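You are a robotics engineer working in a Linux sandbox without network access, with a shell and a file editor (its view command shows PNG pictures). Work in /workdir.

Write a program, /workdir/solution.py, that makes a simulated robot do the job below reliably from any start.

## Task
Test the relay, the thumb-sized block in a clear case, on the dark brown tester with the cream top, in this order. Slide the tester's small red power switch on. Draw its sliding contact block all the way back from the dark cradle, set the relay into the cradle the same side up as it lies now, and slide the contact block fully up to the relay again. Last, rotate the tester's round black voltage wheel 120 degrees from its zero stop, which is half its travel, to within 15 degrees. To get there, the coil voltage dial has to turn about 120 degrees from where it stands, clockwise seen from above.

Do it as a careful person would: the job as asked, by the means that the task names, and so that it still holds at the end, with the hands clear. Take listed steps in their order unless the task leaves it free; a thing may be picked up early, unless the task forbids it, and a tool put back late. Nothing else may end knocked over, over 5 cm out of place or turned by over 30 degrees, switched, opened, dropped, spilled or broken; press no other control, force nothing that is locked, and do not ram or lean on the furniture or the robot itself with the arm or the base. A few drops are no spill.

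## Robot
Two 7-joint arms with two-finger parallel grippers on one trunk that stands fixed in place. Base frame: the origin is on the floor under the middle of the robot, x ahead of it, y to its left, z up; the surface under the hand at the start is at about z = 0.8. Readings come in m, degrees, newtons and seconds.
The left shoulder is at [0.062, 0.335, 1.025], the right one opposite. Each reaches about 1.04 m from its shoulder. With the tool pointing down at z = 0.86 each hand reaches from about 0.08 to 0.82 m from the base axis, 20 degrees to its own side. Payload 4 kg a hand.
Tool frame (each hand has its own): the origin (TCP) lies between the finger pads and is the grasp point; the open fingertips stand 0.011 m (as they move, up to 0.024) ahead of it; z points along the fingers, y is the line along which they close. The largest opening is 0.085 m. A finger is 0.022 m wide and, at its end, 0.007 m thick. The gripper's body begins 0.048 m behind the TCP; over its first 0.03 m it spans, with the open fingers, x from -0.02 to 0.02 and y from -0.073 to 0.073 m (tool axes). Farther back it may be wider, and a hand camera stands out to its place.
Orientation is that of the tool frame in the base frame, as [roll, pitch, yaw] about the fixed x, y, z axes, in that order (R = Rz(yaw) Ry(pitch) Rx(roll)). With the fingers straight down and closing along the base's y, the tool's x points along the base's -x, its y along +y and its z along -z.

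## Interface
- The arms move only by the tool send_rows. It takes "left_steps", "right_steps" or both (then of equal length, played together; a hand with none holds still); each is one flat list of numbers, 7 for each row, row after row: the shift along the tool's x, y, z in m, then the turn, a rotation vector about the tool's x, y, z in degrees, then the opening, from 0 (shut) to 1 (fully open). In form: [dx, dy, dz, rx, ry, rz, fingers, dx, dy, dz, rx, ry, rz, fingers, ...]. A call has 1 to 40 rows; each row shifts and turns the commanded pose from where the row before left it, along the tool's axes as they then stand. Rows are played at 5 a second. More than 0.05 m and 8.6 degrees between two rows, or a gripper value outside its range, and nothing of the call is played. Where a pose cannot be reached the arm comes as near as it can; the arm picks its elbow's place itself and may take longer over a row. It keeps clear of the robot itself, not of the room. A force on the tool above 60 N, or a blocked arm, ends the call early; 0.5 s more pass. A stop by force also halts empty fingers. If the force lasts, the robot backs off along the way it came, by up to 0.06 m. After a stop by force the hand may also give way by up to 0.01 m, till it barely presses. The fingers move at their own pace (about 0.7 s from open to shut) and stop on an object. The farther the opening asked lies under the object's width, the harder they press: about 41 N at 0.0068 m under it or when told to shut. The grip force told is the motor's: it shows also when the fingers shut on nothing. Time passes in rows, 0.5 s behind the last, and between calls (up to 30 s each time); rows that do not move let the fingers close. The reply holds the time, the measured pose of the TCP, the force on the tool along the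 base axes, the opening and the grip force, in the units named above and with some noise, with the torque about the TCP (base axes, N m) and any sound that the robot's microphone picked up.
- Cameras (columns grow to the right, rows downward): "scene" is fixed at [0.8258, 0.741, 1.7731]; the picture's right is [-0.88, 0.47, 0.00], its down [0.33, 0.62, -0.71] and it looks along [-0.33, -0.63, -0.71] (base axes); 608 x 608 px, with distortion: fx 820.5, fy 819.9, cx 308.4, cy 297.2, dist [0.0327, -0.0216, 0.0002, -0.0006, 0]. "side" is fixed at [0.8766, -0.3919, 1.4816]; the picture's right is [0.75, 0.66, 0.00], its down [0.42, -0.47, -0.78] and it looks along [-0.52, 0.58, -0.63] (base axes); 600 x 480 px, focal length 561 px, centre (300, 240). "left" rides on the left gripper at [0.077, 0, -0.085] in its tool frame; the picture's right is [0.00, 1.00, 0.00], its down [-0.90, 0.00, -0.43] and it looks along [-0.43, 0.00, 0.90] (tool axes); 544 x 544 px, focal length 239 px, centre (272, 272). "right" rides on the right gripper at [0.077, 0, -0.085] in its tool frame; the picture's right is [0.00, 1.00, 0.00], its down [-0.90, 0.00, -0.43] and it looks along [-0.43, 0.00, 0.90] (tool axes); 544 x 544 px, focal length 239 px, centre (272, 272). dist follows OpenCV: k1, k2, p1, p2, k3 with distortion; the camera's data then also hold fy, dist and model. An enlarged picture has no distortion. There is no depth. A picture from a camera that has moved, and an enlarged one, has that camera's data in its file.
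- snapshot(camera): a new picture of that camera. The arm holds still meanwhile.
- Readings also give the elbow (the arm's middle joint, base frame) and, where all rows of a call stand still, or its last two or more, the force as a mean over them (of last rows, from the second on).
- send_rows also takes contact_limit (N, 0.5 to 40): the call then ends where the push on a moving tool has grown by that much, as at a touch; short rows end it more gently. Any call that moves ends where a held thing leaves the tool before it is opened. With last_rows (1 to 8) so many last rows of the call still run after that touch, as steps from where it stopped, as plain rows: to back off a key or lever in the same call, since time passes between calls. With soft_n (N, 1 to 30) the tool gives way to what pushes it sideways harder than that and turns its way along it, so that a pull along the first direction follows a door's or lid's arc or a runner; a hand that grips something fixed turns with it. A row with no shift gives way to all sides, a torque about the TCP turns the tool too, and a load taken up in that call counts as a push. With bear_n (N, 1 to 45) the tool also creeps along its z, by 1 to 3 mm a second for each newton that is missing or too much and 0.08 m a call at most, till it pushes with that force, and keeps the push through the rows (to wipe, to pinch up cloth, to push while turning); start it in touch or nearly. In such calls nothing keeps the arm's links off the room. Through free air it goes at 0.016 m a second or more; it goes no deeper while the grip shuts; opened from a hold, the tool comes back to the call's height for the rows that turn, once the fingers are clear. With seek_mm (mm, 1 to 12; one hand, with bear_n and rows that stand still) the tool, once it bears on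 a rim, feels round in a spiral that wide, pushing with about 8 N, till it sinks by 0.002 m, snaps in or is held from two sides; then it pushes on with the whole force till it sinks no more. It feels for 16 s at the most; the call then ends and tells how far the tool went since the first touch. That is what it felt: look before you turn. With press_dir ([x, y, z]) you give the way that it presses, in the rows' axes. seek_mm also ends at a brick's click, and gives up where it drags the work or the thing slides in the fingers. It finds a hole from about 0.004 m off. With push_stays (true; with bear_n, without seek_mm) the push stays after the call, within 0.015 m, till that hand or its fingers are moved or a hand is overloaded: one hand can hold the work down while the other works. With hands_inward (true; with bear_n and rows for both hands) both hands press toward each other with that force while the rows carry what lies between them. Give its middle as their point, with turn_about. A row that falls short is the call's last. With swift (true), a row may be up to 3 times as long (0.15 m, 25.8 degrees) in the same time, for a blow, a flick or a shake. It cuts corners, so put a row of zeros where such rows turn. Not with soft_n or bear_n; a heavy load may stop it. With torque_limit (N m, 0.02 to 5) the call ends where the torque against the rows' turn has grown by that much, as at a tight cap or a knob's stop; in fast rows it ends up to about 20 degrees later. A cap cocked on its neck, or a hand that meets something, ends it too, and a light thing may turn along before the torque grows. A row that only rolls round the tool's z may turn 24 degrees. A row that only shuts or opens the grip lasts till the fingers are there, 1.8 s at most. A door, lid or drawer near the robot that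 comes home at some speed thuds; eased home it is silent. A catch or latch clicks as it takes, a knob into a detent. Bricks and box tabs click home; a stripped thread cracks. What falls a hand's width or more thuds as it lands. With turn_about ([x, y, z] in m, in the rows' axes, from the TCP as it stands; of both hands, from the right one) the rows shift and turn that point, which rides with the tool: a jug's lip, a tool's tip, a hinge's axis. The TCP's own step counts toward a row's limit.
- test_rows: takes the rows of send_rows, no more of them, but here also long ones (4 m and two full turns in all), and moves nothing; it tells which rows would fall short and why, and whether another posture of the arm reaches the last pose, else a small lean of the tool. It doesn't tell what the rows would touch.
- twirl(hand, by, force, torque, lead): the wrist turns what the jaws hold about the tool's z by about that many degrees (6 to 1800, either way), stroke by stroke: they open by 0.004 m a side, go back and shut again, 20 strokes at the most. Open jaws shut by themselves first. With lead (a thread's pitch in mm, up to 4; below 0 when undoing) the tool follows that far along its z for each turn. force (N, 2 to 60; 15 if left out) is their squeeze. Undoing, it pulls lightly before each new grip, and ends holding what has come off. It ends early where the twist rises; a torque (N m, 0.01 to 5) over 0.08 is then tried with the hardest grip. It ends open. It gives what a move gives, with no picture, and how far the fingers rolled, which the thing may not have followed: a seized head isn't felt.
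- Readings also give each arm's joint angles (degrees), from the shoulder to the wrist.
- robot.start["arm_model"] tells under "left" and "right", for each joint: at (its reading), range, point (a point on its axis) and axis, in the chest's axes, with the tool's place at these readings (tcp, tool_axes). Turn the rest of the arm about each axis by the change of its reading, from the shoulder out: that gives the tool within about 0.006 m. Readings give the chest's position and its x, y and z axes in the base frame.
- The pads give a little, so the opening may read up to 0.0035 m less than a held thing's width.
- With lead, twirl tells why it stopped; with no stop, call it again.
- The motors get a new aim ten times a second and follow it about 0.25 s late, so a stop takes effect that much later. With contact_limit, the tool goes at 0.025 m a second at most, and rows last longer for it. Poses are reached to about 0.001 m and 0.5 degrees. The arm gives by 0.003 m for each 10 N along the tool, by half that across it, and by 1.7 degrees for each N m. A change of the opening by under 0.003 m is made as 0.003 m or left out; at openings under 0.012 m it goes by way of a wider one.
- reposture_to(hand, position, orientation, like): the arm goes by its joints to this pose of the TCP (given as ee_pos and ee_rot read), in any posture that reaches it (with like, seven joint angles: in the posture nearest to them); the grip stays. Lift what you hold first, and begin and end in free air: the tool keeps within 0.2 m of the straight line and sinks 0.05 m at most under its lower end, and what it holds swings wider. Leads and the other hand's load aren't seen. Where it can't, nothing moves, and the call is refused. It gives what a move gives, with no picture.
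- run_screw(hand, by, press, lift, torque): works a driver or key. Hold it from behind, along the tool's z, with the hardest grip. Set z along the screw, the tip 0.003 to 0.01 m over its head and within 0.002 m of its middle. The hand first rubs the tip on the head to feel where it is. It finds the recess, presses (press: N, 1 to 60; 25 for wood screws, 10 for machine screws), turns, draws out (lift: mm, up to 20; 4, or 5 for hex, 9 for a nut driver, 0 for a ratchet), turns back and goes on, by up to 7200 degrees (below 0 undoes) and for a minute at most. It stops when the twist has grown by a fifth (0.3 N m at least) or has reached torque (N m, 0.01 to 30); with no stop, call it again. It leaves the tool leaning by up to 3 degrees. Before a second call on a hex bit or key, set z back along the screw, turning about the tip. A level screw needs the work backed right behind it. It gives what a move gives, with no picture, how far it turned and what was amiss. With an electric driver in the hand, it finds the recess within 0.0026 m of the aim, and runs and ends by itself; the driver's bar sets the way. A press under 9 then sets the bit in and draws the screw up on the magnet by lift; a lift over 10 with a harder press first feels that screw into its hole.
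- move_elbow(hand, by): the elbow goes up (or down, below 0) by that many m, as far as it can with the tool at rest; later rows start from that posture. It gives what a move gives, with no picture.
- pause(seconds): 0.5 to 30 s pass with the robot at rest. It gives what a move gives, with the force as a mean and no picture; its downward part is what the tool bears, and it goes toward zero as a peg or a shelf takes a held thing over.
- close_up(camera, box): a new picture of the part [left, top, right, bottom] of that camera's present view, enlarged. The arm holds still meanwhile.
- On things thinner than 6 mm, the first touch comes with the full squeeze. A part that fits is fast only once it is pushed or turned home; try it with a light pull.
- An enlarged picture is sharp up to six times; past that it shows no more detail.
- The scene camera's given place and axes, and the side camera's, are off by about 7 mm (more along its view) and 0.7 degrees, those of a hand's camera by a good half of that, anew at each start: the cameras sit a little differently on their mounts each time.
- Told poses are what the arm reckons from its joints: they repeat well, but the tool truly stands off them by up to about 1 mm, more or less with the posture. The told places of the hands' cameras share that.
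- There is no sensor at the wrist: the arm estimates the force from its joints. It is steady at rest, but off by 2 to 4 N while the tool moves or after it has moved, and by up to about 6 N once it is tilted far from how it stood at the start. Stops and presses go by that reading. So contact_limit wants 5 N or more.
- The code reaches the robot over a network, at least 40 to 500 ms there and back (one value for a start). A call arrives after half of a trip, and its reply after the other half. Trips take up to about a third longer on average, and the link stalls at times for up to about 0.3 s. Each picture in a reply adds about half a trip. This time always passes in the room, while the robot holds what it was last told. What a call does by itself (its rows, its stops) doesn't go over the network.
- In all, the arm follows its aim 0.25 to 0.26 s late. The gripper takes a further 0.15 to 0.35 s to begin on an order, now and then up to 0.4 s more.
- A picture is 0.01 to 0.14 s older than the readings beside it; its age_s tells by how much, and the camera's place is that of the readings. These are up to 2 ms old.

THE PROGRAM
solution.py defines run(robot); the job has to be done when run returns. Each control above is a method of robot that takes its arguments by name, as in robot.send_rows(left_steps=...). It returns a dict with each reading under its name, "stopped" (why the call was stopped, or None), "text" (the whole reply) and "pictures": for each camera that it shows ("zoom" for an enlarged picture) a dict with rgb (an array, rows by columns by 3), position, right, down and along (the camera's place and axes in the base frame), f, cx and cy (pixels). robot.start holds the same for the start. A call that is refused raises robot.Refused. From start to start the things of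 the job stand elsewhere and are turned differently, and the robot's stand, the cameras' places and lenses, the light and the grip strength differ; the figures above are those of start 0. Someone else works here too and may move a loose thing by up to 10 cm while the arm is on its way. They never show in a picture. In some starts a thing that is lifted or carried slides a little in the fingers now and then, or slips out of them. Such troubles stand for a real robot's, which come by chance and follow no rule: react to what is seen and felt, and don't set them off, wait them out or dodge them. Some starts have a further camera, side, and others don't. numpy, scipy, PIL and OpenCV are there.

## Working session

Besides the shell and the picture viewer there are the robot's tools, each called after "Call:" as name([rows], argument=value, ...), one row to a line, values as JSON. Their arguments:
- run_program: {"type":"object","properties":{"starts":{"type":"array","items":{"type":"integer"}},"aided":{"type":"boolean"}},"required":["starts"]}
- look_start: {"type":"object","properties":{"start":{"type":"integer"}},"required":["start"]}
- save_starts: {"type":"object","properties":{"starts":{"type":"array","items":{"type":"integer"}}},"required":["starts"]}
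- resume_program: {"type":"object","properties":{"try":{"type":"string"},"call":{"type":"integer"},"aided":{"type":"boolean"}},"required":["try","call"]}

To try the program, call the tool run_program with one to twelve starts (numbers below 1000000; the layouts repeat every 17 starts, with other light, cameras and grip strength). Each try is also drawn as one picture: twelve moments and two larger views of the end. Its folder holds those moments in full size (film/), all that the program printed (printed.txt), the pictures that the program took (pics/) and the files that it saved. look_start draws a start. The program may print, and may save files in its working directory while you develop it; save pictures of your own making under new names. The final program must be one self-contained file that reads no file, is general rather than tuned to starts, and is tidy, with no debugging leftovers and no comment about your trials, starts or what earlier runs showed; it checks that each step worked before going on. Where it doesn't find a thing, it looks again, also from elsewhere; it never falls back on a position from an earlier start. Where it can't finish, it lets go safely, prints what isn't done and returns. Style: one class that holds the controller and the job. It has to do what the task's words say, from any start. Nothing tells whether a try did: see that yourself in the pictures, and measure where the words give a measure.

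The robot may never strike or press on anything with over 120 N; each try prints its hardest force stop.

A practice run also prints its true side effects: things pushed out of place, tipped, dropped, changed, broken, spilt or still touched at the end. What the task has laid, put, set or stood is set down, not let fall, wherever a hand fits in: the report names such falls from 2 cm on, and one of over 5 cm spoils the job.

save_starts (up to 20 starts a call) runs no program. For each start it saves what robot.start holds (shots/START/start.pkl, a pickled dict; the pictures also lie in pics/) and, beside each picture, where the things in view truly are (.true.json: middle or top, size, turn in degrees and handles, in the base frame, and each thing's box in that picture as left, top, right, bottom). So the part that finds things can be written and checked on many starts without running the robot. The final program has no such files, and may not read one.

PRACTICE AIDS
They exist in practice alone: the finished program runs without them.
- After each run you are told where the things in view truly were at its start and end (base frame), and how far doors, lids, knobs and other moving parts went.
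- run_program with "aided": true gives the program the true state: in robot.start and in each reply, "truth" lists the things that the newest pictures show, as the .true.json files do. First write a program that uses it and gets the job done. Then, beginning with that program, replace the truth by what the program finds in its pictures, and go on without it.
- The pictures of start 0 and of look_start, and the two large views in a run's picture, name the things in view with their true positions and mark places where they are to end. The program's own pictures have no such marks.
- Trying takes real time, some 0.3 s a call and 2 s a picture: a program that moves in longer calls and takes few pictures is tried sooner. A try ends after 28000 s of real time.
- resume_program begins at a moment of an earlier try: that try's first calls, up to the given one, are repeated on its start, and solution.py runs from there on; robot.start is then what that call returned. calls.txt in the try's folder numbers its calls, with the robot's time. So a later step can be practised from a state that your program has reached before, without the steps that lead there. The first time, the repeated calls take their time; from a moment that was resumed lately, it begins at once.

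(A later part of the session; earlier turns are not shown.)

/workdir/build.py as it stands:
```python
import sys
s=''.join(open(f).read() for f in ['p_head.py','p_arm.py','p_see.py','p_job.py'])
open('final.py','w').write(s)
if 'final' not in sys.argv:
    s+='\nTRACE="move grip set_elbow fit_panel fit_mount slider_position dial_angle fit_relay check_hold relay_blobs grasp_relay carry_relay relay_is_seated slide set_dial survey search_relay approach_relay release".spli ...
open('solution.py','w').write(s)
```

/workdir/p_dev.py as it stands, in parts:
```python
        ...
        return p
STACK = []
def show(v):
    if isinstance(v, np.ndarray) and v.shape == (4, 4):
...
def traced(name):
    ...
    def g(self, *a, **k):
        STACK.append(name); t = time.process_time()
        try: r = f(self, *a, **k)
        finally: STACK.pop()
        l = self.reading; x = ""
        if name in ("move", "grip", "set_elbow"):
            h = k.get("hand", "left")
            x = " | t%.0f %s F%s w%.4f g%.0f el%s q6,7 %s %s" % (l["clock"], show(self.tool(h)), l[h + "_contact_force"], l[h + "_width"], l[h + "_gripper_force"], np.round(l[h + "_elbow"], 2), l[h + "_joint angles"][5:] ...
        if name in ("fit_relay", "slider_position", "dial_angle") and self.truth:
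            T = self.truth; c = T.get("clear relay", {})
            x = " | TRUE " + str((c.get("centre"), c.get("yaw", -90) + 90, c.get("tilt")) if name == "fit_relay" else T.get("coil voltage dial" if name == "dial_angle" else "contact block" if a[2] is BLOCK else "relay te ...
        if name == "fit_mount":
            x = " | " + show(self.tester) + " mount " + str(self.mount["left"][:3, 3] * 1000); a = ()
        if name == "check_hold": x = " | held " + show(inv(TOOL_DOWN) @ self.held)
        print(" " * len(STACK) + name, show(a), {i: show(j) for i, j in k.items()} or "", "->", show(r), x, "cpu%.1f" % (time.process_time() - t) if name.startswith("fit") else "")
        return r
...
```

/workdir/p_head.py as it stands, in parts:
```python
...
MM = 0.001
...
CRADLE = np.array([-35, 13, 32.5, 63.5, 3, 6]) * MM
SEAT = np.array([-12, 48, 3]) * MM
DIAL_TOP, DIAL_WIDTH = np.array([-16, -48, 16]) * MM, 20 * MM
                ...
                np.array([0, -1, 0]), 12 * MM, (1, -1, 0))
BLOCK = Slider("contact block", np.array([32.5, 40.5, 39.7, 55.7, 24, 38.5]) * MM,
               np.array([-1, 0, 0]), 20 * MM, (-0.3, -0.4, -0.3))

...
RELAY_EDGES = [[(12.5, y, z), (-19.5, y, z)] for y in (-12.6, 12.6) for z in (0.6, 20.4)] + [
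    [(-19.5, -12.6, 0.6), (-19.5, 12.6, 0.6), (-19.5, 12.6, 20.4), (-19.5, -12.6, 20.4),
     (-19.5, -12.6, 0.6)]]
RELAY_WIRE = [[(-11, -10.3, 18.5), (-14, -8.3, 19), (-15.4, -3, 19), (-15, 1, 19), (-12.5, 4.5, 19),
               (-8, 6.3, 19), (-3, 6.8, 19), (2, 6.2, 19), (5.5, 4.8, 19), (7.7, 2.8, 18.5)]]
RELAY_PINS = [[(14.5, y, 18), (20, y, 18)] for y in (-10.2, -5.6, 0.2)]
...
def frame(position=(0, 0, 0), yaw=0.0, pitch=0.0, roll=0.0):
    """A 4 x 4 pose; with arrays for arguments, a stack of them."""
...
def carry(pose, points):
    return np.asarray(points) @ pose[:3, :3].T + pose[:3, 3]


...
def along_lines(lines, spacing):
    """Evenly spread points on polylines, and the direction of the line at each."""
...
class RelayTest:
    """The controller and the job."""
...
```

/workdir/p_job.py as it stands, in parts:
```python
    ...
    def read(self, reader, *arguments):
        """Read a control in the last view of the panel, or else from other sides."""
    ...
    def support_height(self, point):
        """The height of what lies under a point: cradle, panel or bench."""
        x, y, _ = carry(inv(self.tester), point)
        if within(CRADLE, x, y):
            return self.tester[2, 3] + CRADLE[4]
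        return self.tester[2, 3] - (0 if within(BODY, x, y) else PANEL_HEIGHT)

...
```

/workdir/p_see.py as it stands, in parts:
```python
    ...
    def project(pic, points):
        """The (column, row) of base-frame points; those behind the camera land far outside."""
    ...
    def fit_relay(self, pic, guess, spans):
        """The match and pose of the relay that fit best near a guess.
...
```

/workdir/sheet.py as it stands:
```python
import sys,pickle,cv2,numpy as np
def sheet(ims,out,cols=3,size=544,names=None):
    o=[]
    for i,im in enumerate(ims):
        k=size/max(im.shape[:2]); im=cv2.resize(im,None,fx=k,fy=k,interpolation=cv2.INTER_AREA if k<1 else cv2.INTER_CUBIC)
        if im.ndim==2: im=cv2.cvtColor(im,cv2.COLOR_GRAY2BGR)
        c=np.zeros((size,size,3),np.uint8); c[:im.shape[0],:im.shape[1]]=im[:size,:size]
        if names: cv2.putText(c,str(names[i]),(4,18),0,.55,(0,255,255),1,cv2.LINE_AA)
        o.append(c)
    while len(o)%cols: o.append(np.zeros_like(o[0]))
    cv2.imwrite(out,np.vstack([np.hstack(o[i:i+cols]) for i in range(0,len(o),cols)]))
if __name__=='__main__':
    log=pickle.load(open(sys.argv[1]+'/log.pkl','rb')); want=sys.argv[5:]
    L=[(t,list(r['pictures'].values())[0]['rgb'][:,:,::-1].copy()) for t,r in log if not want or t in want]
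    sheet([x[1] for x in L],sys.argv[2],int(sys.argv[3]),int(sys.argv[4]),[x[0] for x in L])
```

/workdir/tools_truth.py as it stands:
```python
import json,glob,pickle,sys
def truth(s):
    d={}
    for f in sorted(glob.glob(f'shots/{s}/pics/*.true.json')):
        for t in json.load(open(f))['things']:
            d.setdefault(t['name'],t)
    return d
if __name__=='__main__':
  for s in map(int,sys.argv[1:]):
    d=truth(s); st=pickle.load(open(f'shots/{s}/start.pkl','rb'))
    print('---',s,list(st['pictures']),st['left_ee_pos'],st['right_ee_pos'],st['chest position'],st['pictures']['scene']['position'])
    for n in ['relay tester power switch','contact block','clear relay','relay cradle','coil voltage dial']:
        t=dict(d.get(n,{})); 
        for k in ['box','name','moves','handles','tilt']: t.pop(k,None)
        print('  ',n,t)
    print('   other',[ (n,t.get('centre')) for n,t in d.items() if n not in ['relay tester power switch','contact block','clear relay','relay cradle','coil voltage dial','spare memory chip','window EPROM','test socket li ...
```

View /workdir/runs/006_start1/film.png

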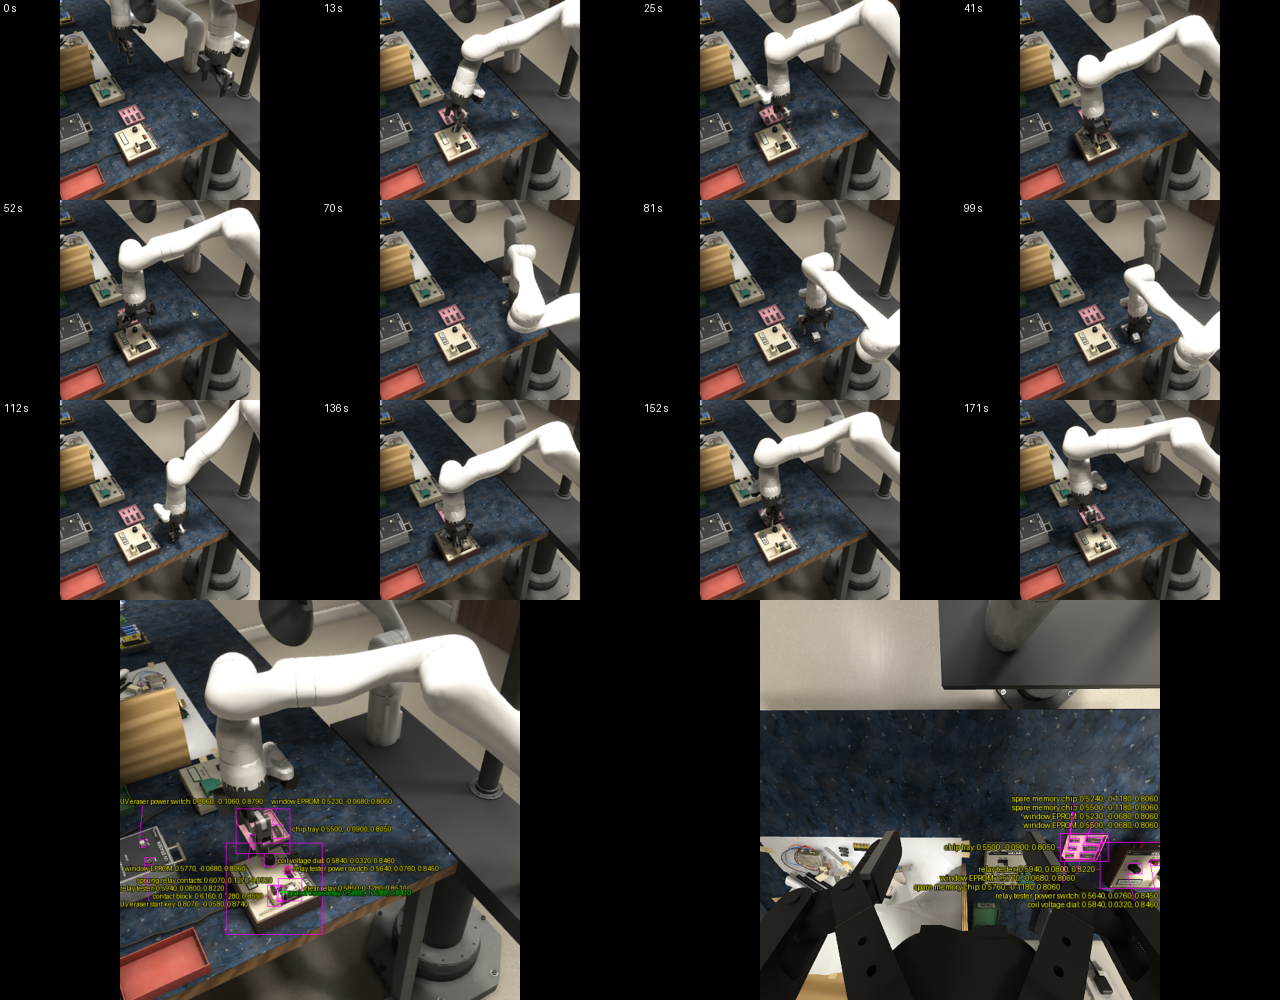

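```bash
cd /workdir && cat > offline.py <<'EOF'
import numpy as np,pickle,os,time,types,glob,sys
exec(''.join(open(f).read() for f in ['p_head.py','p_arm.py','p_see.py','p_job.py']))
from tools_truth import truth
from sheet import sheet
np.set_printoptions(precision=3,suppress=True,linewidth=200)
J=RelayTest.__new__(RelayTest); J.mount={}
starts=sorted(map(int,os.listdir('shots')))
def load(s): return pickle.load(open(f'shots/{s}/start.pkl','rb'))
def true_tester(s):
    c=truth(s)['relay cradle']; return frame([c['top'][0],c['top'][1],.838],c['yaw']+90)@frame([.012,-.048,0])
def runlog(r):
    L=pickle.load(open(glob.glob(f'runs/{int(r):03d}_*')[0]+'/log.pkl','rb'))
    for e in L: e['pic']['rgb']=cv2.imdecode(e['pic']['rgb'],1)
    return L
def overlay(pic,pose,k=1.0,gamma=1.0):
    im=cv2.resize(pic['rgb'][:,:,::-1].copy(),None,fx=k,fy=k,interpolation=cv2.INTER_CUBIC); im=(255*(im/255)**gamma).astype(np.uint8)
    if pose is not None:
        pts,_=along_lines(RELAY_EDGES+RELAY_WIRE+RELAY_PINS,1.5)
        for q in J.project(pic,carry(pose,pts*MM)): cv2.circle(im,tuple(int(v) for v in np.clip((q+.5)*k,-999,9999)),1,(0,255,0),-1)
    return im
if __name__=='__main__':
    L=runlog(sys.argv[1]); ids=[int(i) for i in sys.argv[4:]] or range(len(L))
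    sheet([L[i]['pic']['rgb'][:,:,::-1].copy() for i in ids],'v/s.png',int(sys.argv[2]),int(sys.argv[3]),[f"{i} {L[i]['cam']} {'/'.join(L[i]['where'][-1:])}" for i in ids])
EOF
cat > t6.py <<'EOF'
from offline import *
L=runlog(6); ims=[];nm=[]
for i in [12,15,16,17,19,23]:
    e=L[i]; p=e['pic']; print(p['rgb'].shape,p['f'])
    c=e['truth']['clear relay']
    if e['held'] is not None: P=e['tool']@L[16]['held']
    else: P=J.fit_relay(p,frame([*c['centre'][:2],J.__class__.support_height(types.SimpleNamespace(tester=e['tester']),np.array(c['centre']))],c['yaw']+90),(3,3,0,5,0))[1]
    ims.append(overlay(p,P,640/p['rgb'].shape[0])); nm.append(i)
sheet(ims,'v/s.png',3,640,nm)
EOF
python3 t6.py; grep -m1 -A3 "held thing" runs/006_start1/calls.txt | cut -c1-400
```

```text
(544, 544, 3) 884.1
(544, 544, 3) 984.6
(544, 544, 3) 817.4
(544, 544, 3) 827.8
(544, 544, 3) 1192.4
(544, 544, 3) 1048.1
```

View /workdir/v/s.png

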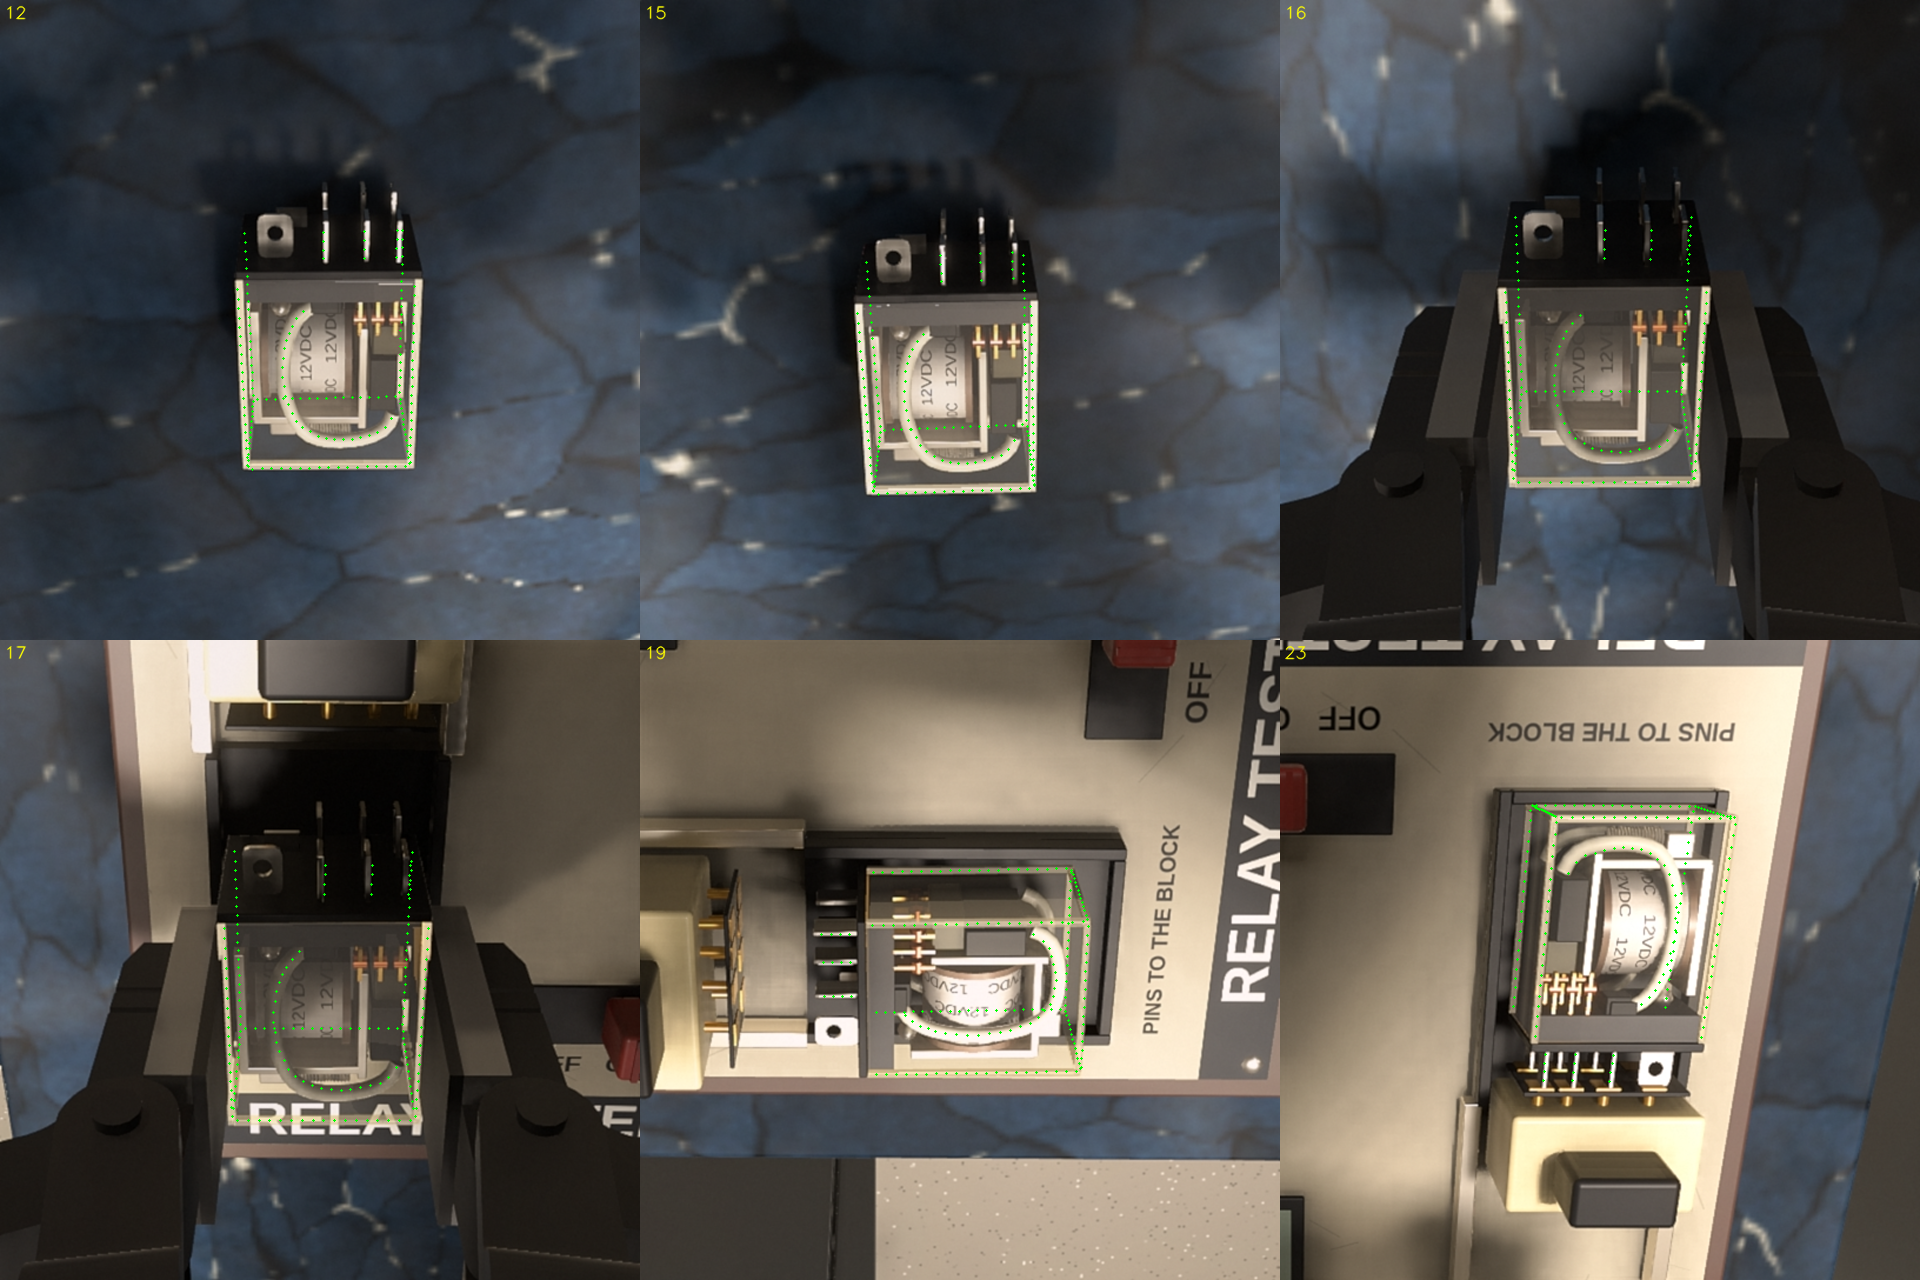

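```bash
cd /workdir && python3 - <<'EOF'
s=open('p_head.py').read()
s=s.replace("np.array([32.5, 40.5, 39.7, 55.7, 24, 38.5])","np.array([33, 41, 40, 56, 24, 38.5])").replace("np.array([-1, 0, 0]), 20 * MM","np.array([-1, 0, 0]), 19.5 * MM").replace("SEAT = np.array([-12, 48, 3])","SEAT = np.array([-11.5, 48, 3])")
open('p_head.py','w').write(s)
s=open('p_dev.py').read()
s=s.replace('''if name.startswith("fit") else "")''','''if name.startswith("fit") else "", file=OUT, flush=True)''').replace("STACK = []","STACK = []\nOUT = open('trace.txt', 'w')").replace('[:110]','[:200]')
open('p_dev.py','w').write(s)
EOF
python3 build.py
```

```text
(no output)
```

Call:
run_program(starts=[0,2,3,9,10,13], aided=true)

```text
start 0: the program ran to its end; ended at 140 s after 86 calls; force stops 0; side effects: none; picture: runs/007_start0/film.png
truly, at the start (base frame, m): relay tester power switch middle [0.614, 0.088, 0.845], slid to 0.0 (shut 0.0, open 0.012); contact block middle [0.667, 0.128, 0.855], slid to 0.0195 (shut 0.0, open 0.02); clear relay middle [0.323, -0.064, 0.81], turned -83.0 degrees; relay cradle top [0.638, 0.128, 0.841], turned -90.0 degrees; coil voltage dial middle [0.634, 0.032, 0.846], turned to 0.0 degrees (shut 0.0, open 240.0); spare memory chip middle [0.574, -0.118, 0.806], turned -90.0 degrees; window EPROM middle [0.573, -0.068, 0.806], turned -94.0 degrees; spare memory chip middle [0.6, -0.118, 0.806], turned -98.0 degrees; chip tester test key middle [0.618, -0.238, 0.84], slid to -0.0 (shut 0.0, open 0.002); window EPROM middle [0.6, -0.068, 0.806], turned -89.0 degrees; chip tray middle [0.6, -0.09, 0.805], turned -90.0 degrees; spare memory chip middle [0.626, -0.118, 0.806], turned -82.0 degrees; window EPROM middle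 [0.627, -0.068, 0.806], turned -94.0 degrees; chip tester power switch middle [0.617, -0.306, 0.845], slid to 0.0 (shut 0.0, open 0.012); test socket lid middle [0.663, -0.244, 0.853], turned to -0.0 degrees (shut 0.0, open 105.0); chip tester middle [0.645, -0.28, 0.828], turned -90.0 degrees
truly, at the end (base frame, m): relay tester power switch middle [0.614, 0.076, 0.845], slid to 0.012 (shut 0.0, open 0.012); contact block middle [0.667, 0.128, 0.855], slid to 0.0194 (shut 0.0, open 0.02); clear relay middle [0.635, 0.128, 0.851], turned -90.0 degrees; relay cradle top [0.638, 0.128, 0.841], turned -90.0 degrees; coil voltage dial middle [0.634, 0.032, 0.846], turned to 119.3 degrees (shut 0.0, open 240.0); sprung relay contacts middle [0.658, 0.127, 0.852], slid to 0.0018 (shut 0.0, open 0.004); relay tester middle [0.644, 0.08, 0.822], turned -90.0 degrees; window EPROM middle [0.627, -0.068, 0.806], turned -94.0 degrees; window EPROM middle [0.6, -0.068, 0.806], turned -89.0 degrees; UV eraser start key middle [0.857, -0.058, 0.874], slid to -0.0 (shut 0.0, open 0.002); window EPROM middle [0.573, -0.068, 0.806], turned -94.0 degrees; chip tray middle [0.6, -0.09, 0.805], turned -90.0 degrees; spare memory chip middle [0.626, -0.118, 0.806], turned -82.0 degrees; UV eraser power switch middle [0.856, -0.106, 0.879], slid to 0.0 (shut 0.0, open 0.012); spare memory chip middle [0.6, -0.118, 0.806], turned -98.0 degrees; spare memory chip middle [0.574, -0.118, 0.806], turned -90.0 degrees
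truly, parts that move: relay tester power switch slides from 0 (shut) to 12 (open) mm: 0 at the start, 0 to 12 on the way, 12 at the end; contact block slides from 0 (shut) to 20 (open) mm: 19.5 at the start, -0 to 19.5 on the way, 19.4 at the end; coil voltage dial turns from 0 (shut) to 240 (open) degrees: 0 at the start, 0 to 119.4 on the way, 119.3 at the end; chip tester test key slides from 0 (shut) to 2 (open) mm: -0 at the start, -0 to -0 on the way, -0 at the end; chip tester power switch slides from 0 (shut) to 12 (open) mm: 0 at the start, 0 to 0 on the way, 0 at the end; test socket lid turns from 0 (shut) to 105 (open) degrees: -0 at the start, -0 to -0 on the way, -0 at the end; sprung relay contacts slides from 0 (shut) to 4 (open) mm: -0 at the start, -0 to 1.9 on the way, 1.8 at the end; UV eraser start key slides from 0 (shut) to 2 (open) mm: -0 at the start, -0 to -0 on the way, -0 at the end
The relay is in the tester, the power is on and the dial is set.

start 2: the program ran to its end; ended at 143 s after 91 calls; force stops 0; side effects: none; picture: runs/007_start2/film.png
truly, at the start (base frame, m): relay tester power switch middle [0.564, 0.088, 0.845], slid to 0.0 (shut 0.0, open 0.012); contact block middle [0.617, 0.128, 0.855], slid to 0.0195 (shut 0.0, open 0.02); clear relay middle [0.419, -0.161, 0.81], turned 166.0 degrees; relay cradle top [0.588, 0.128, 0.841], turned -90.0 degrees; coil voltage dial middle [0.584, 0.032, 0.846], turned to 0.0 degrees (shut 0.0, open 240.0); chip tester test key middle [0.568, -0.238, 0.84], slid to -0.0 (shut 0.0, open 0.002); test socket lid middle [0.613, -0.244, 0.853], turned to -0.0 degrees (shut 0.0, open 105.0); chip tester power switch middle [0.567, -0.306, 0.845], slid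 to 0.0 (shut 0.0, open 0.012); chip tester middle [0.595, -0.28, 0.828], turned -90.0 degrees; spare memory chip middle [0.524, -0.118, 0.806], turned -90.0 degrees; spare memory chip middle [0.55, -0.118, 0.806], turned -98.0 degrees; spare memory chip middle [0.576, -0.118, 0.806], turned -82.0 degrees; sprung relay contacts middle [0.606, 0.127, 0.852], slid to -0.0 (shut 0.0, open 0.004); chip tray middle [0.55, -0.09, 0.805], turned -90.0 degrees; window EPROM middle [0.523, -0.068, 0.806], turned -94.0 degrees; window EPROM middle [0.55, -0.068, 0.806], turned -89.0 degrees
truly, at the end (base frame, m): relay tester power switch middle [0.564, 0.076, 0.845], slid to 0.012 (shut 0.0, open 0.012); contact block middle [0.617, 0.128, 0.855], slid to 0.0194 (shut 0.0, open 0.02); clear relay middle [0.585, 0.128, 0.851], turned -90.0 degrees; relay cradle top [0.588, 0.128, 0.841], turned -90.0 degrees; coil voltage dial middle [0.584, 0.032, 0.846], turned to 120.0 degrees (shut 0.0, open 240.0); sprung relay contacts middle [0.608, 0.127, 0.852], slid to 0.0018 (shut 0.0, open 0.004); relay tester middle [0.594, 0.08, 0.822], turned -90.0 degrees; window EPROM middle [0.577, -0.068, 0.806], turned -94.0 degrees; window EPROM middle [0.55, -0.068, 0.806], turned -89.0 degrees; UV eraser start key middle [0.807, -0.058, 0.874], slid to -0.0 (shut 0.0, open 0.002); window EPROM middle [0.523, -0.068, 0.806], turned -94.0 degrees; chip tray middle [0.55, -0.09, 0.805], turned -90.0 degrees; spare memory chip middle [0.576, -0.118, 0.806], turned -82.0 degrees; spare memory chip middle [0.55, -0.118, 0.806], turned -98.0 degrees; spare memory chip middle [0.524, -0.118, 0.806], turned -90.0 degrees; red scrap tray middle [0.85, 0.145, 0.813], turned -90.0 degrees
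truly, parts that move: relay tester power switch slides from 0 (shut) to 12 (open) mm: 0 at the start, 0 to 12 on the way, 12 at the end; contact block slides from 0 (shut) to 20 (open) mm: 19.5 at the start, -0 to 19.5 on the way, 19.4 at the end; coil voltage dial turns from 0 (shut) to 240 (open) degrees: 0 at the start, 0 to 120.1 on the way, 120 at the end; chip tester test key slides from 0 (shut) to 2 (open) mm: -0 at the start, -0 to -0 on the way, -0 at the end; test socket lid turns from 0 (shut) to 105 (open) degrees: -0 at the start, -0 to -0 on the way, -0 at the end; chip tester power switch slides from 0 (shut) to 12 (open) mm: 0 at the start, 0 to 0 on the way, 0 at the end; sprung relay contacts slides from 0 (shut) to 4 (open) mm: -0 at the start, -0 to 1.9 on the way, 1.8 at the end; UV eraser start key slides from 0 (shut) to 2 (open) mm: -0 at the start, -0 to -0 on the way, -0 at the end
The relay is in the tester, the power is on and the dial is set.

start 3: the program ran to its end; ended at 169 s after 87 calls; force stops 0; side effects: none; picture: runs/007_start3/film.png
truly, at the start (base frame, m): relay tester power switch middle [0.619, 0.108, 0.845], slid to 0.0 (shut 0.0, open 0.012); contact block middle [0.628, 0.173, 0.855], slid to 0.0195 (shut 0.0, open 0.02); clear relay middle [0.514, -0.176, 0.81], turned 10.0 degrees; relay cradle top [0.608, 0.153, 0.841], turned -45.0 degrees; coil voltage dial middle [0.673, 0.082, 0.846], turned to 0.0 degrees (shut 0.0, open 240.0); sprung relay contacts middle [0.621, 0.165, 0.852], slid to -0.0 (shut 0.0, open 0.004); relay tester middle [0.646, 0.123, 0.822], turned -45.0 degrees; sponge middle [0.424, 0.495, 0.836]
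truly, at the end (base frame, m): relay tester power switch middle [0.628, 0.099, 0.845], slid to 0.012 (shut 0.0, open 0.012); contact block middle [0.628, 0.173, 0.855], slid to 0.0194 (shut 0.0, open 0.02); clear relay middle [0.606, 0.151, 0.851], turned -45.0 degrees; relay cradle top [0.608, 0.153, 0.841], turned -45.0 degrees; coil voltage dial middle [0.673, 0.082, 0.846], turned to 120.8 degrees (shut 0.0, open 240.0); sprung relay contacts middle [0.622, 0.166, 0.852], slid to 0.0018 (shut 0.0, open 0.004); relay tester middle [0.646, 0.123, 0.822], turned -45.0 degrees; window EPROM middle [0.739, 0.007, 0.806], turned -48.0 degrees; window EPROM middle [0.72, -0.012, 0.806], turned -44.0 degrees; UV eraser start key middle [0.894, 0.176, 0.874], slid to -0.0 (shut 0.0, open 0.002); window EPROM middle [0.701, -0.032, 0.806], turned -49.0 degrees; chip tray middle [0.735, -0.028, 0.805], turned -45.0 degrees; spare memory chip middle [0.774, -0.029, 0.806], turned -37.0 degrees; spare memory chip middle [0.755, -0.048, 0.806], turned -53.0 degrees; UV eraser power switch middle [0.928, 0.142, 0.879], slid to 0.0 (shut 0.0, open 0.012); spare memory chip middle [0.737, -0.066, 0.806], turned -45.0 degrees
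truly, parts that move: relay tester power switch slides from 0 (shut) to 12 (open) mm: 0 at the start, 0 to 12 on the way, 12 at the end; contact block slides from 0 (shut) to 20 (open) mm: 19.5 at the start, -0 to 19.5 on the way, 19.4 at the end; coil voltage dial turns from 0 (shut) to 240 (open) degrees: 0 at the start, 0 to 120.8 on the way, 120.8 at the end; sprung relay contacts slides from 0 (shut) to 4 (open) mm: -0 at the start, -0 to 1.9 on the way, 1.8 at the end; UV eraser start key slides from 0 (shut) to 2 (open) mm: -0 at the start, -0 to -0 on the way, -0 at the end; UV eraser power switch slides from 0 (shut) to 12 (open) mm: 0 at the start, 0 to 0 on the way, 0 at the end; eraser drawer slides from 0 (shut) to 100 (open) mm: 0 at the start, 0 to 0 on the way, 0 at the end; chip tester test key slides from 0 (shut) to 2 (open) mm: -0 at the start, -0 to -0 on the way, -0 at the end
The relay is in the tester, the power is on and the dial is set.

start 9: the program ran to its end; ended at 75 s after 49 calls; force stops 0; side effects: none; picture: runs/007_start9/film.png
truly, at the start (base frame, m): relay tester power switch middle [0.514, 0.138, 0.845], slid to 0.0 (shut 0.0, open 0.012); contact block middle [0.567, 0.178, 0.855], slid to 0.0195 (shut 0.0, open 0.02); clear relay middle [0.266, -0.072, 0.81], turned 11.0 degrees; relay cradle top [0.538, 0.178, 0.841], turned -90.0 degrees; coil voltage dial middle [0.534, 0.082, 0.846], turned to 0.0 degrees (shut 0.0, open 240.0); test socket lid middle [0.563, -0.194, 0.853], turned to -0.0 degrees (shut 0.0, open 105.0); chip tester test key middle [0.518, -0.188, 0.84], slid to -0.0 (shut 0.0, open 0.002); chip tester power switch middle [0.517, -0.256, 0.845], slid to 0.0 (shut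 0.0, open 0.012); chip tester middle [0.545, -0.23, 0.828], turned -90.0 degrees; spare memory chip middle [0.526, -0.068, 0.806], turned -82.0 degrees; spare memory chip middle [0.5, -0.068, 0.806], turned -98.0 degrees; spare memory chip middle [0.474, -0.068, 0.806], turned -90.0 degrees; chip tray middle [0.5, -0.04, 0.805], turned -90.0 degrees; window EPROM middle [0.527, -0.018, 0.806], turned -94.0 degrees; window EPROM middle [0.5, -0.018, 0.806], turned -89.0 degrees; window EPROM middle [0.473, -0.018, 0.806], turned -94.0 degrees
truly, at the end (base frame, m): relay tester power switch middle [0.514, 0.126, 0.845], slid to 0.012 (shut 0.0, open 0.012); contact block middle [0.586, 0.178, 0.855], slid to -0.0 (shut 0.0, open 0.02); clear relay middle [0.266, -0.072, 0.81], turned 11.0 degrees; relay cradle top [0.538, 0.178, 0.841], turned -90.0 degrees; coil voltage dial middle [0.534, 0.082, 0.846], turned to 0.0 degrees (shut 0.0, open 240.0); sprung relay contacts middle [0.575, 0.177, 0.852], slid to -0.0 (shut 0.0, open 0.004); relay tester middle [0.544, 0.13, 0.822], turned -90.0 degrees; window EPROM middle [0.473, -0.018, 0.806], turned -94.0 degrees; window EPROM middle [0.5, -0.018, 0.806], turned -89.0 degrees; window EPROM middle [0.527, -0.018, 0.806], turned -94.0 degrees; chip tray middle [0.5, -0.04, 0.805], turned -90.0 degrees; spare memory chip middle [0.474, -0.068, 0.806], turned -90.0 degrees; spare memory chip middle [0.5, -0.068, 0.806], turned -98.0 degrees; spare memory chip middle [0.526, -0.068, 0.806], turned -82.0 degrees; chip tester power switch middle [0.517, -0.256, 0.845], slid to 0.0 (shut 0.0, open 0.012); jumper board middle [0.517, -0.583, 0.811], turned -73.0 degrees
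truly, parts that move: relay tester power switch slides from 0 (shut) to 12 (open) mm: 0 at the start, 0 to 12 on the way, 12 at the end; contact block slides from 0 (shut) to 20 (open) mm: 19.5 at the start, -0 to 19.5 on the way, -0 at the end; coil voltage dial turns from 0 (shut) to 240 (open) degrees: 0 at the start, 0 to 0 on the way, 0 at the end; test socket lid turns from 0 (shut) to 105 (open) degrees: -0 at the start, -0 to -0 on the way, -0 at the end; chip tester test key slides from 0 (shut) to 2 (open) mm: -0 at the start, -0 to -0 on the way, -0 at the end; chip tester power switch slides from 0 (shut) to 12 (open) mm: 0 at the start, 0 to 0 on the way, 0 at the end; UV eraser power switch slides from 0 (shut) to 12 (open) mm: 0 at the start, 0 to 0 on the way, 0 at the end; sprung relay contacts slides from 0 (shut) to 4 (open) mm: -0 at the start, -0 to -0 on the way, -0 at the end
Stopped: the left hand doesn't reach [0.319 0.028 0.86 ]. Not done: setting the relay into the cradle, sliding the block up, turning the dial, the last check.

start 10: the program ran to its end; ended at 144 s after 92 calls; force stops 0; side effects: none; picture: runs/007_start10/film.png
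truly, at the start (base frame, m): relay tester power switch middle [0.564, 0.138, 0.845], slid to 0.0 (shut 0.0, open 0.012); contact block middle [0.617, 0.178, 0.855], slid to 0.0195 (shut 0.0, open 0.02); clear relay middle [0.445, -0.103, 0.81], turned -51.0 degrees; relay cradle top [0.588, 0.178, 0.841], turned -90.0 degrees; coil voltage dial middle [0.584, 0.082, 0.846], turned to 0.0 degrees (shut 0.0, open 240.0); test socket lid middle [0.613, -0.194, 0.853], turned to -0.0 degrees (shut 0.0, open 105.0); chip tester test key middle [0.568, -0.188, 0.84], slid to -0.0 (shut 0.0, open 0.002); spare memory chip middle [0.524, -0.068, 0.806], turned -90.0 degrees; spare memory chip middle [0.55, -0.068, 0.806], turned -98.0 degrees; spare memory chip middle [0.576, -0.068, 0.806], turned -82.0 degrees; chip tray middle [0.55, -0.04, 0.805], turned -90.0 degrees; window EPROM middle [0.523, -0.018, 0.806], turned -94.0 degrees; window EPROM middle [0.55, -0.018, 0.806], turned -89.0 degrees; window EPROM middle [0.577, -0.018, 0.806], turned -94.0 degrees; chip tester power switch middle [0.567, -0.256, 0.845], slid to 0.0 (shut 0.0, open 0.012); chip tester middle [0.595, -0.23, 0.828], turned -90.0 degrees
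truly, at the end (base frame, m): relay tester power switch middle [0.564, 0.126, 0.845], slid to 0.012 (shut 0.0, open 0.012); contact block middle [0.617, 0.178, 0.855], slid to 0.0194 (shut 0.0, open 0.02); clear relay middle [0.585, 0.178, 0.851], turned -90.0 degrees; relay cradle top [0.588, 0.178, 0.841], turned -90.0 degrees; coil voltage dial middle [0.584, 0.082, 0.846], turned to 120.1 degrees (shut 0.0, open 240.0); sprung relay contacts middle [0.608, 0.177, 0.852], slid to 0.0018 (shut 0.0, open 0.004); relay tester middle [0.594, 0.13, 0.822], turned -90.0 degrees; window EPROM middle [0.577, -0.018, 0.806], turned -94.0 degrees; window EPROM middle [0.55, -0.018, 0.806], turned -89.0 degrees; UV eraser start key middle [0.807, -0.008, 0.874], slid to -0.0 (shut 0.0, open 0.002); window EPROM middle [0.523, -0.018, 0.806], turned -94.0 degrees; chip tray middle [0.55, -0.04, 0.805], turned -90.0 degrees; spare memory chip middle [0.576, -0.068, 0.806], turned -82.0 degrees; UV eraser power switch middle [0.806, -0.056, 0.879], slid to 0.0 (shut 0.0, open 0.012); spare memory chip middle [0.55, -0.068, 0.806], turned -98.0 degrees; spare memory chip middle [0.524, -0.068, 0.806], turned -90.0 degrees
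truly, parts that move: relay tester power switch slides from 0 (shut) to 12 (open) mm: 0 at the start, 0 to 12 on the way, 12 at the end; contact block slides from 0 (shut) to 20 (open) mm: 19.5 at the start, -0 to 19.5 on the way, 19.4 at the end; coil voltage dial turns from 0 (shut) to 240 (open) degrees: 0 at the start, 0 to 120.1 on the way, 120.1 at the end; test socket lid turns from 0 (shut) to 105 (open) degrees: -0 at the start, -0 to -0 on the way, -0 at the end; chip tester test key slides from 0 (shut) to 2 (open) mm: -0 at the start, -0 to -0 on the way, -0 at the end; chip tester power switch slides from 0 (shut) to 12 (open) mm: 0 at the start, 0 to 0 on the way, 0 at the end; sprung relay contacts slides from 0 (shut) to 4 (open) mm: -0 at the start, -0 to 1.9 on the way, 1.8 at the end; UV eraser start key slides from 0 (shut) to 2 (open) mm: -0 at the start, -0 to -0 on the way, -0 at the end
The relay is in the tester, the power is on and the dial is set.

start 13: the program ran to its end; ended at 141 s after 92 calls; force stops 0; side effects: none; picture: runs/007_start13/film.png
truly, at the start (base frame, m): relay tester power switch middle [0.564, 0.088, 0.845], slid to 0.0 (shut 0.0, open 0.012); contact block middle [0.617, 0.128, 0.855], slid to 0.0195 (shut 0.0, open 0.02); clear relay middle [0.33, -0.135, 0.81], turned 154.0 degrees; relay cradle top [0.588, 0.128, 0.841], turned -90.0 degrees; coil voltage dial middle [0.584, 0.032, 0.846], turned to 0.0 degrees (shut 0.0, open 240.0); test socket lid middle [0.613, -0.244, 0.853], turned to -0.0 degrees (shut 0.0, open 105.0); chip tester test key middle [0.568, -0.238, 0.84], slid to -0.0 (shut 0.0, open 0.002); chip tester power switch middle [0.567, -0.306, 0.845], slid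 to 0.0 (shut 0.0, open 0.012); spare memory chip middle [0.576, -0.118, 0.806], turned -82.0 degrees; spare memory chip middle [0.55, -0.118, 0.806], turned -98.0 degrees; chip tester middle [0.595, -0.28, 0.828], turned -90.0 degrees; spare memory chip middle [0.524, -0.118, 0.806], turned -90.0 degrees; UV eraser power switch middle [0.806, -0.106, 0.879], slid to 0.0 (shut 0.0, open 0.012); window EPROM middle [0.577, -0.068, 0.806], turned -94.0 degrees; chip tray middle [0.55, -0.09, 0.805], turned -90.0 degrees; window EPROM middle [0.55, -0.068, 0.806], turned -89.0 degrees
truly, at the end (base frame, m): relay tester power switch middle [0.564, 0.076, 0.845], slid to 0.012 (shut 0.0, open 0.012); contact block middle [0.617, 0.128, 0.855], slid to 0.0194 (shut 0.0, open 0.02); clear relay middle [0.585, 0.127, 0.851], turned -90.0 degrees; relay cradle top [0.588, 0.128, 0.841], turned -90.0 degrees; coil voltage dial middle [0.584, 0.032, 0.846], turned to 120.9 degrees (shut 0.0, open 240.0); sprung relay contacts middle [0.607, 0.127, 0.852], slid to 0.0018 (shut 0.0, open 0.004); relay tester middle [0.594, 0.08, 0.822], turned -90.0 degrees; window EPROM middle [0.577, -0.068, 0.806], turned -94.0 degrees; window EPROM middle [0.55, -0.068, 0.806], turned -89.0 degrees; UV eraser start key middle [0.807, -0.058, 0.874], slid to -0.0 (shut 0.0, open 0.002); window EPROM middle [0.523, -0.068, 0.806], turned -94.0 degrees; chip tray middle [0.55, -0.09, 0.805], turned -90.0 degrees; spare memory chip middle [0.576, -0.118, 0.806], turned -82.0 degrees; spare memory chip middle [0.55, -0.118, 0.806], turned -98.0 degrees; spare memory chip middle [0.524, -0.118, 0.806], turned -90.0 degrees; red scrap tray middle [0.85, 0.145, 0.813], turned -90.0 degrees
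truly, parts that move: relay tester power switch slides from 0 (shut) to 12 (open) mm: 0 at the start, 0 to 12 on the way, 12 at the end; contact block slides from 0 (shut) to 20 (open) mm: 19.5 at the start, -0 to 19.5 on the way, 19.4 at the end; coil voltage dial turns from 0 (shut) to 240 (open) degrees: 0 at the start, 0 to 120.9 on the way, 120.9 at the end; test socket lid turns from 0 (shut) to 105 (open) degrees: -0 at the start, -0 to -0 on the way, -0 at the end; chip tester test key slides from 0 (shut) to 2 (open) mm: -0 at the start, -0 to -0 on the way, -0 at the end; chip tester power switch slides from 0 (shut) to 12 (open) mm: 0 at the start, 0 to 0 on the way, 0 at the end; UV eraser power switch slides from 0 (shut) to 12 (open) mm: 0 at the start, 0 to 0 on the way, 0 at the end; UV eraser start key slides from 0 (shut) to 2 (open) mm: -0 at the start, -0 to -0 on the way, -0 at the end
The relay is in the tester, the power is on and the dial is set.
```

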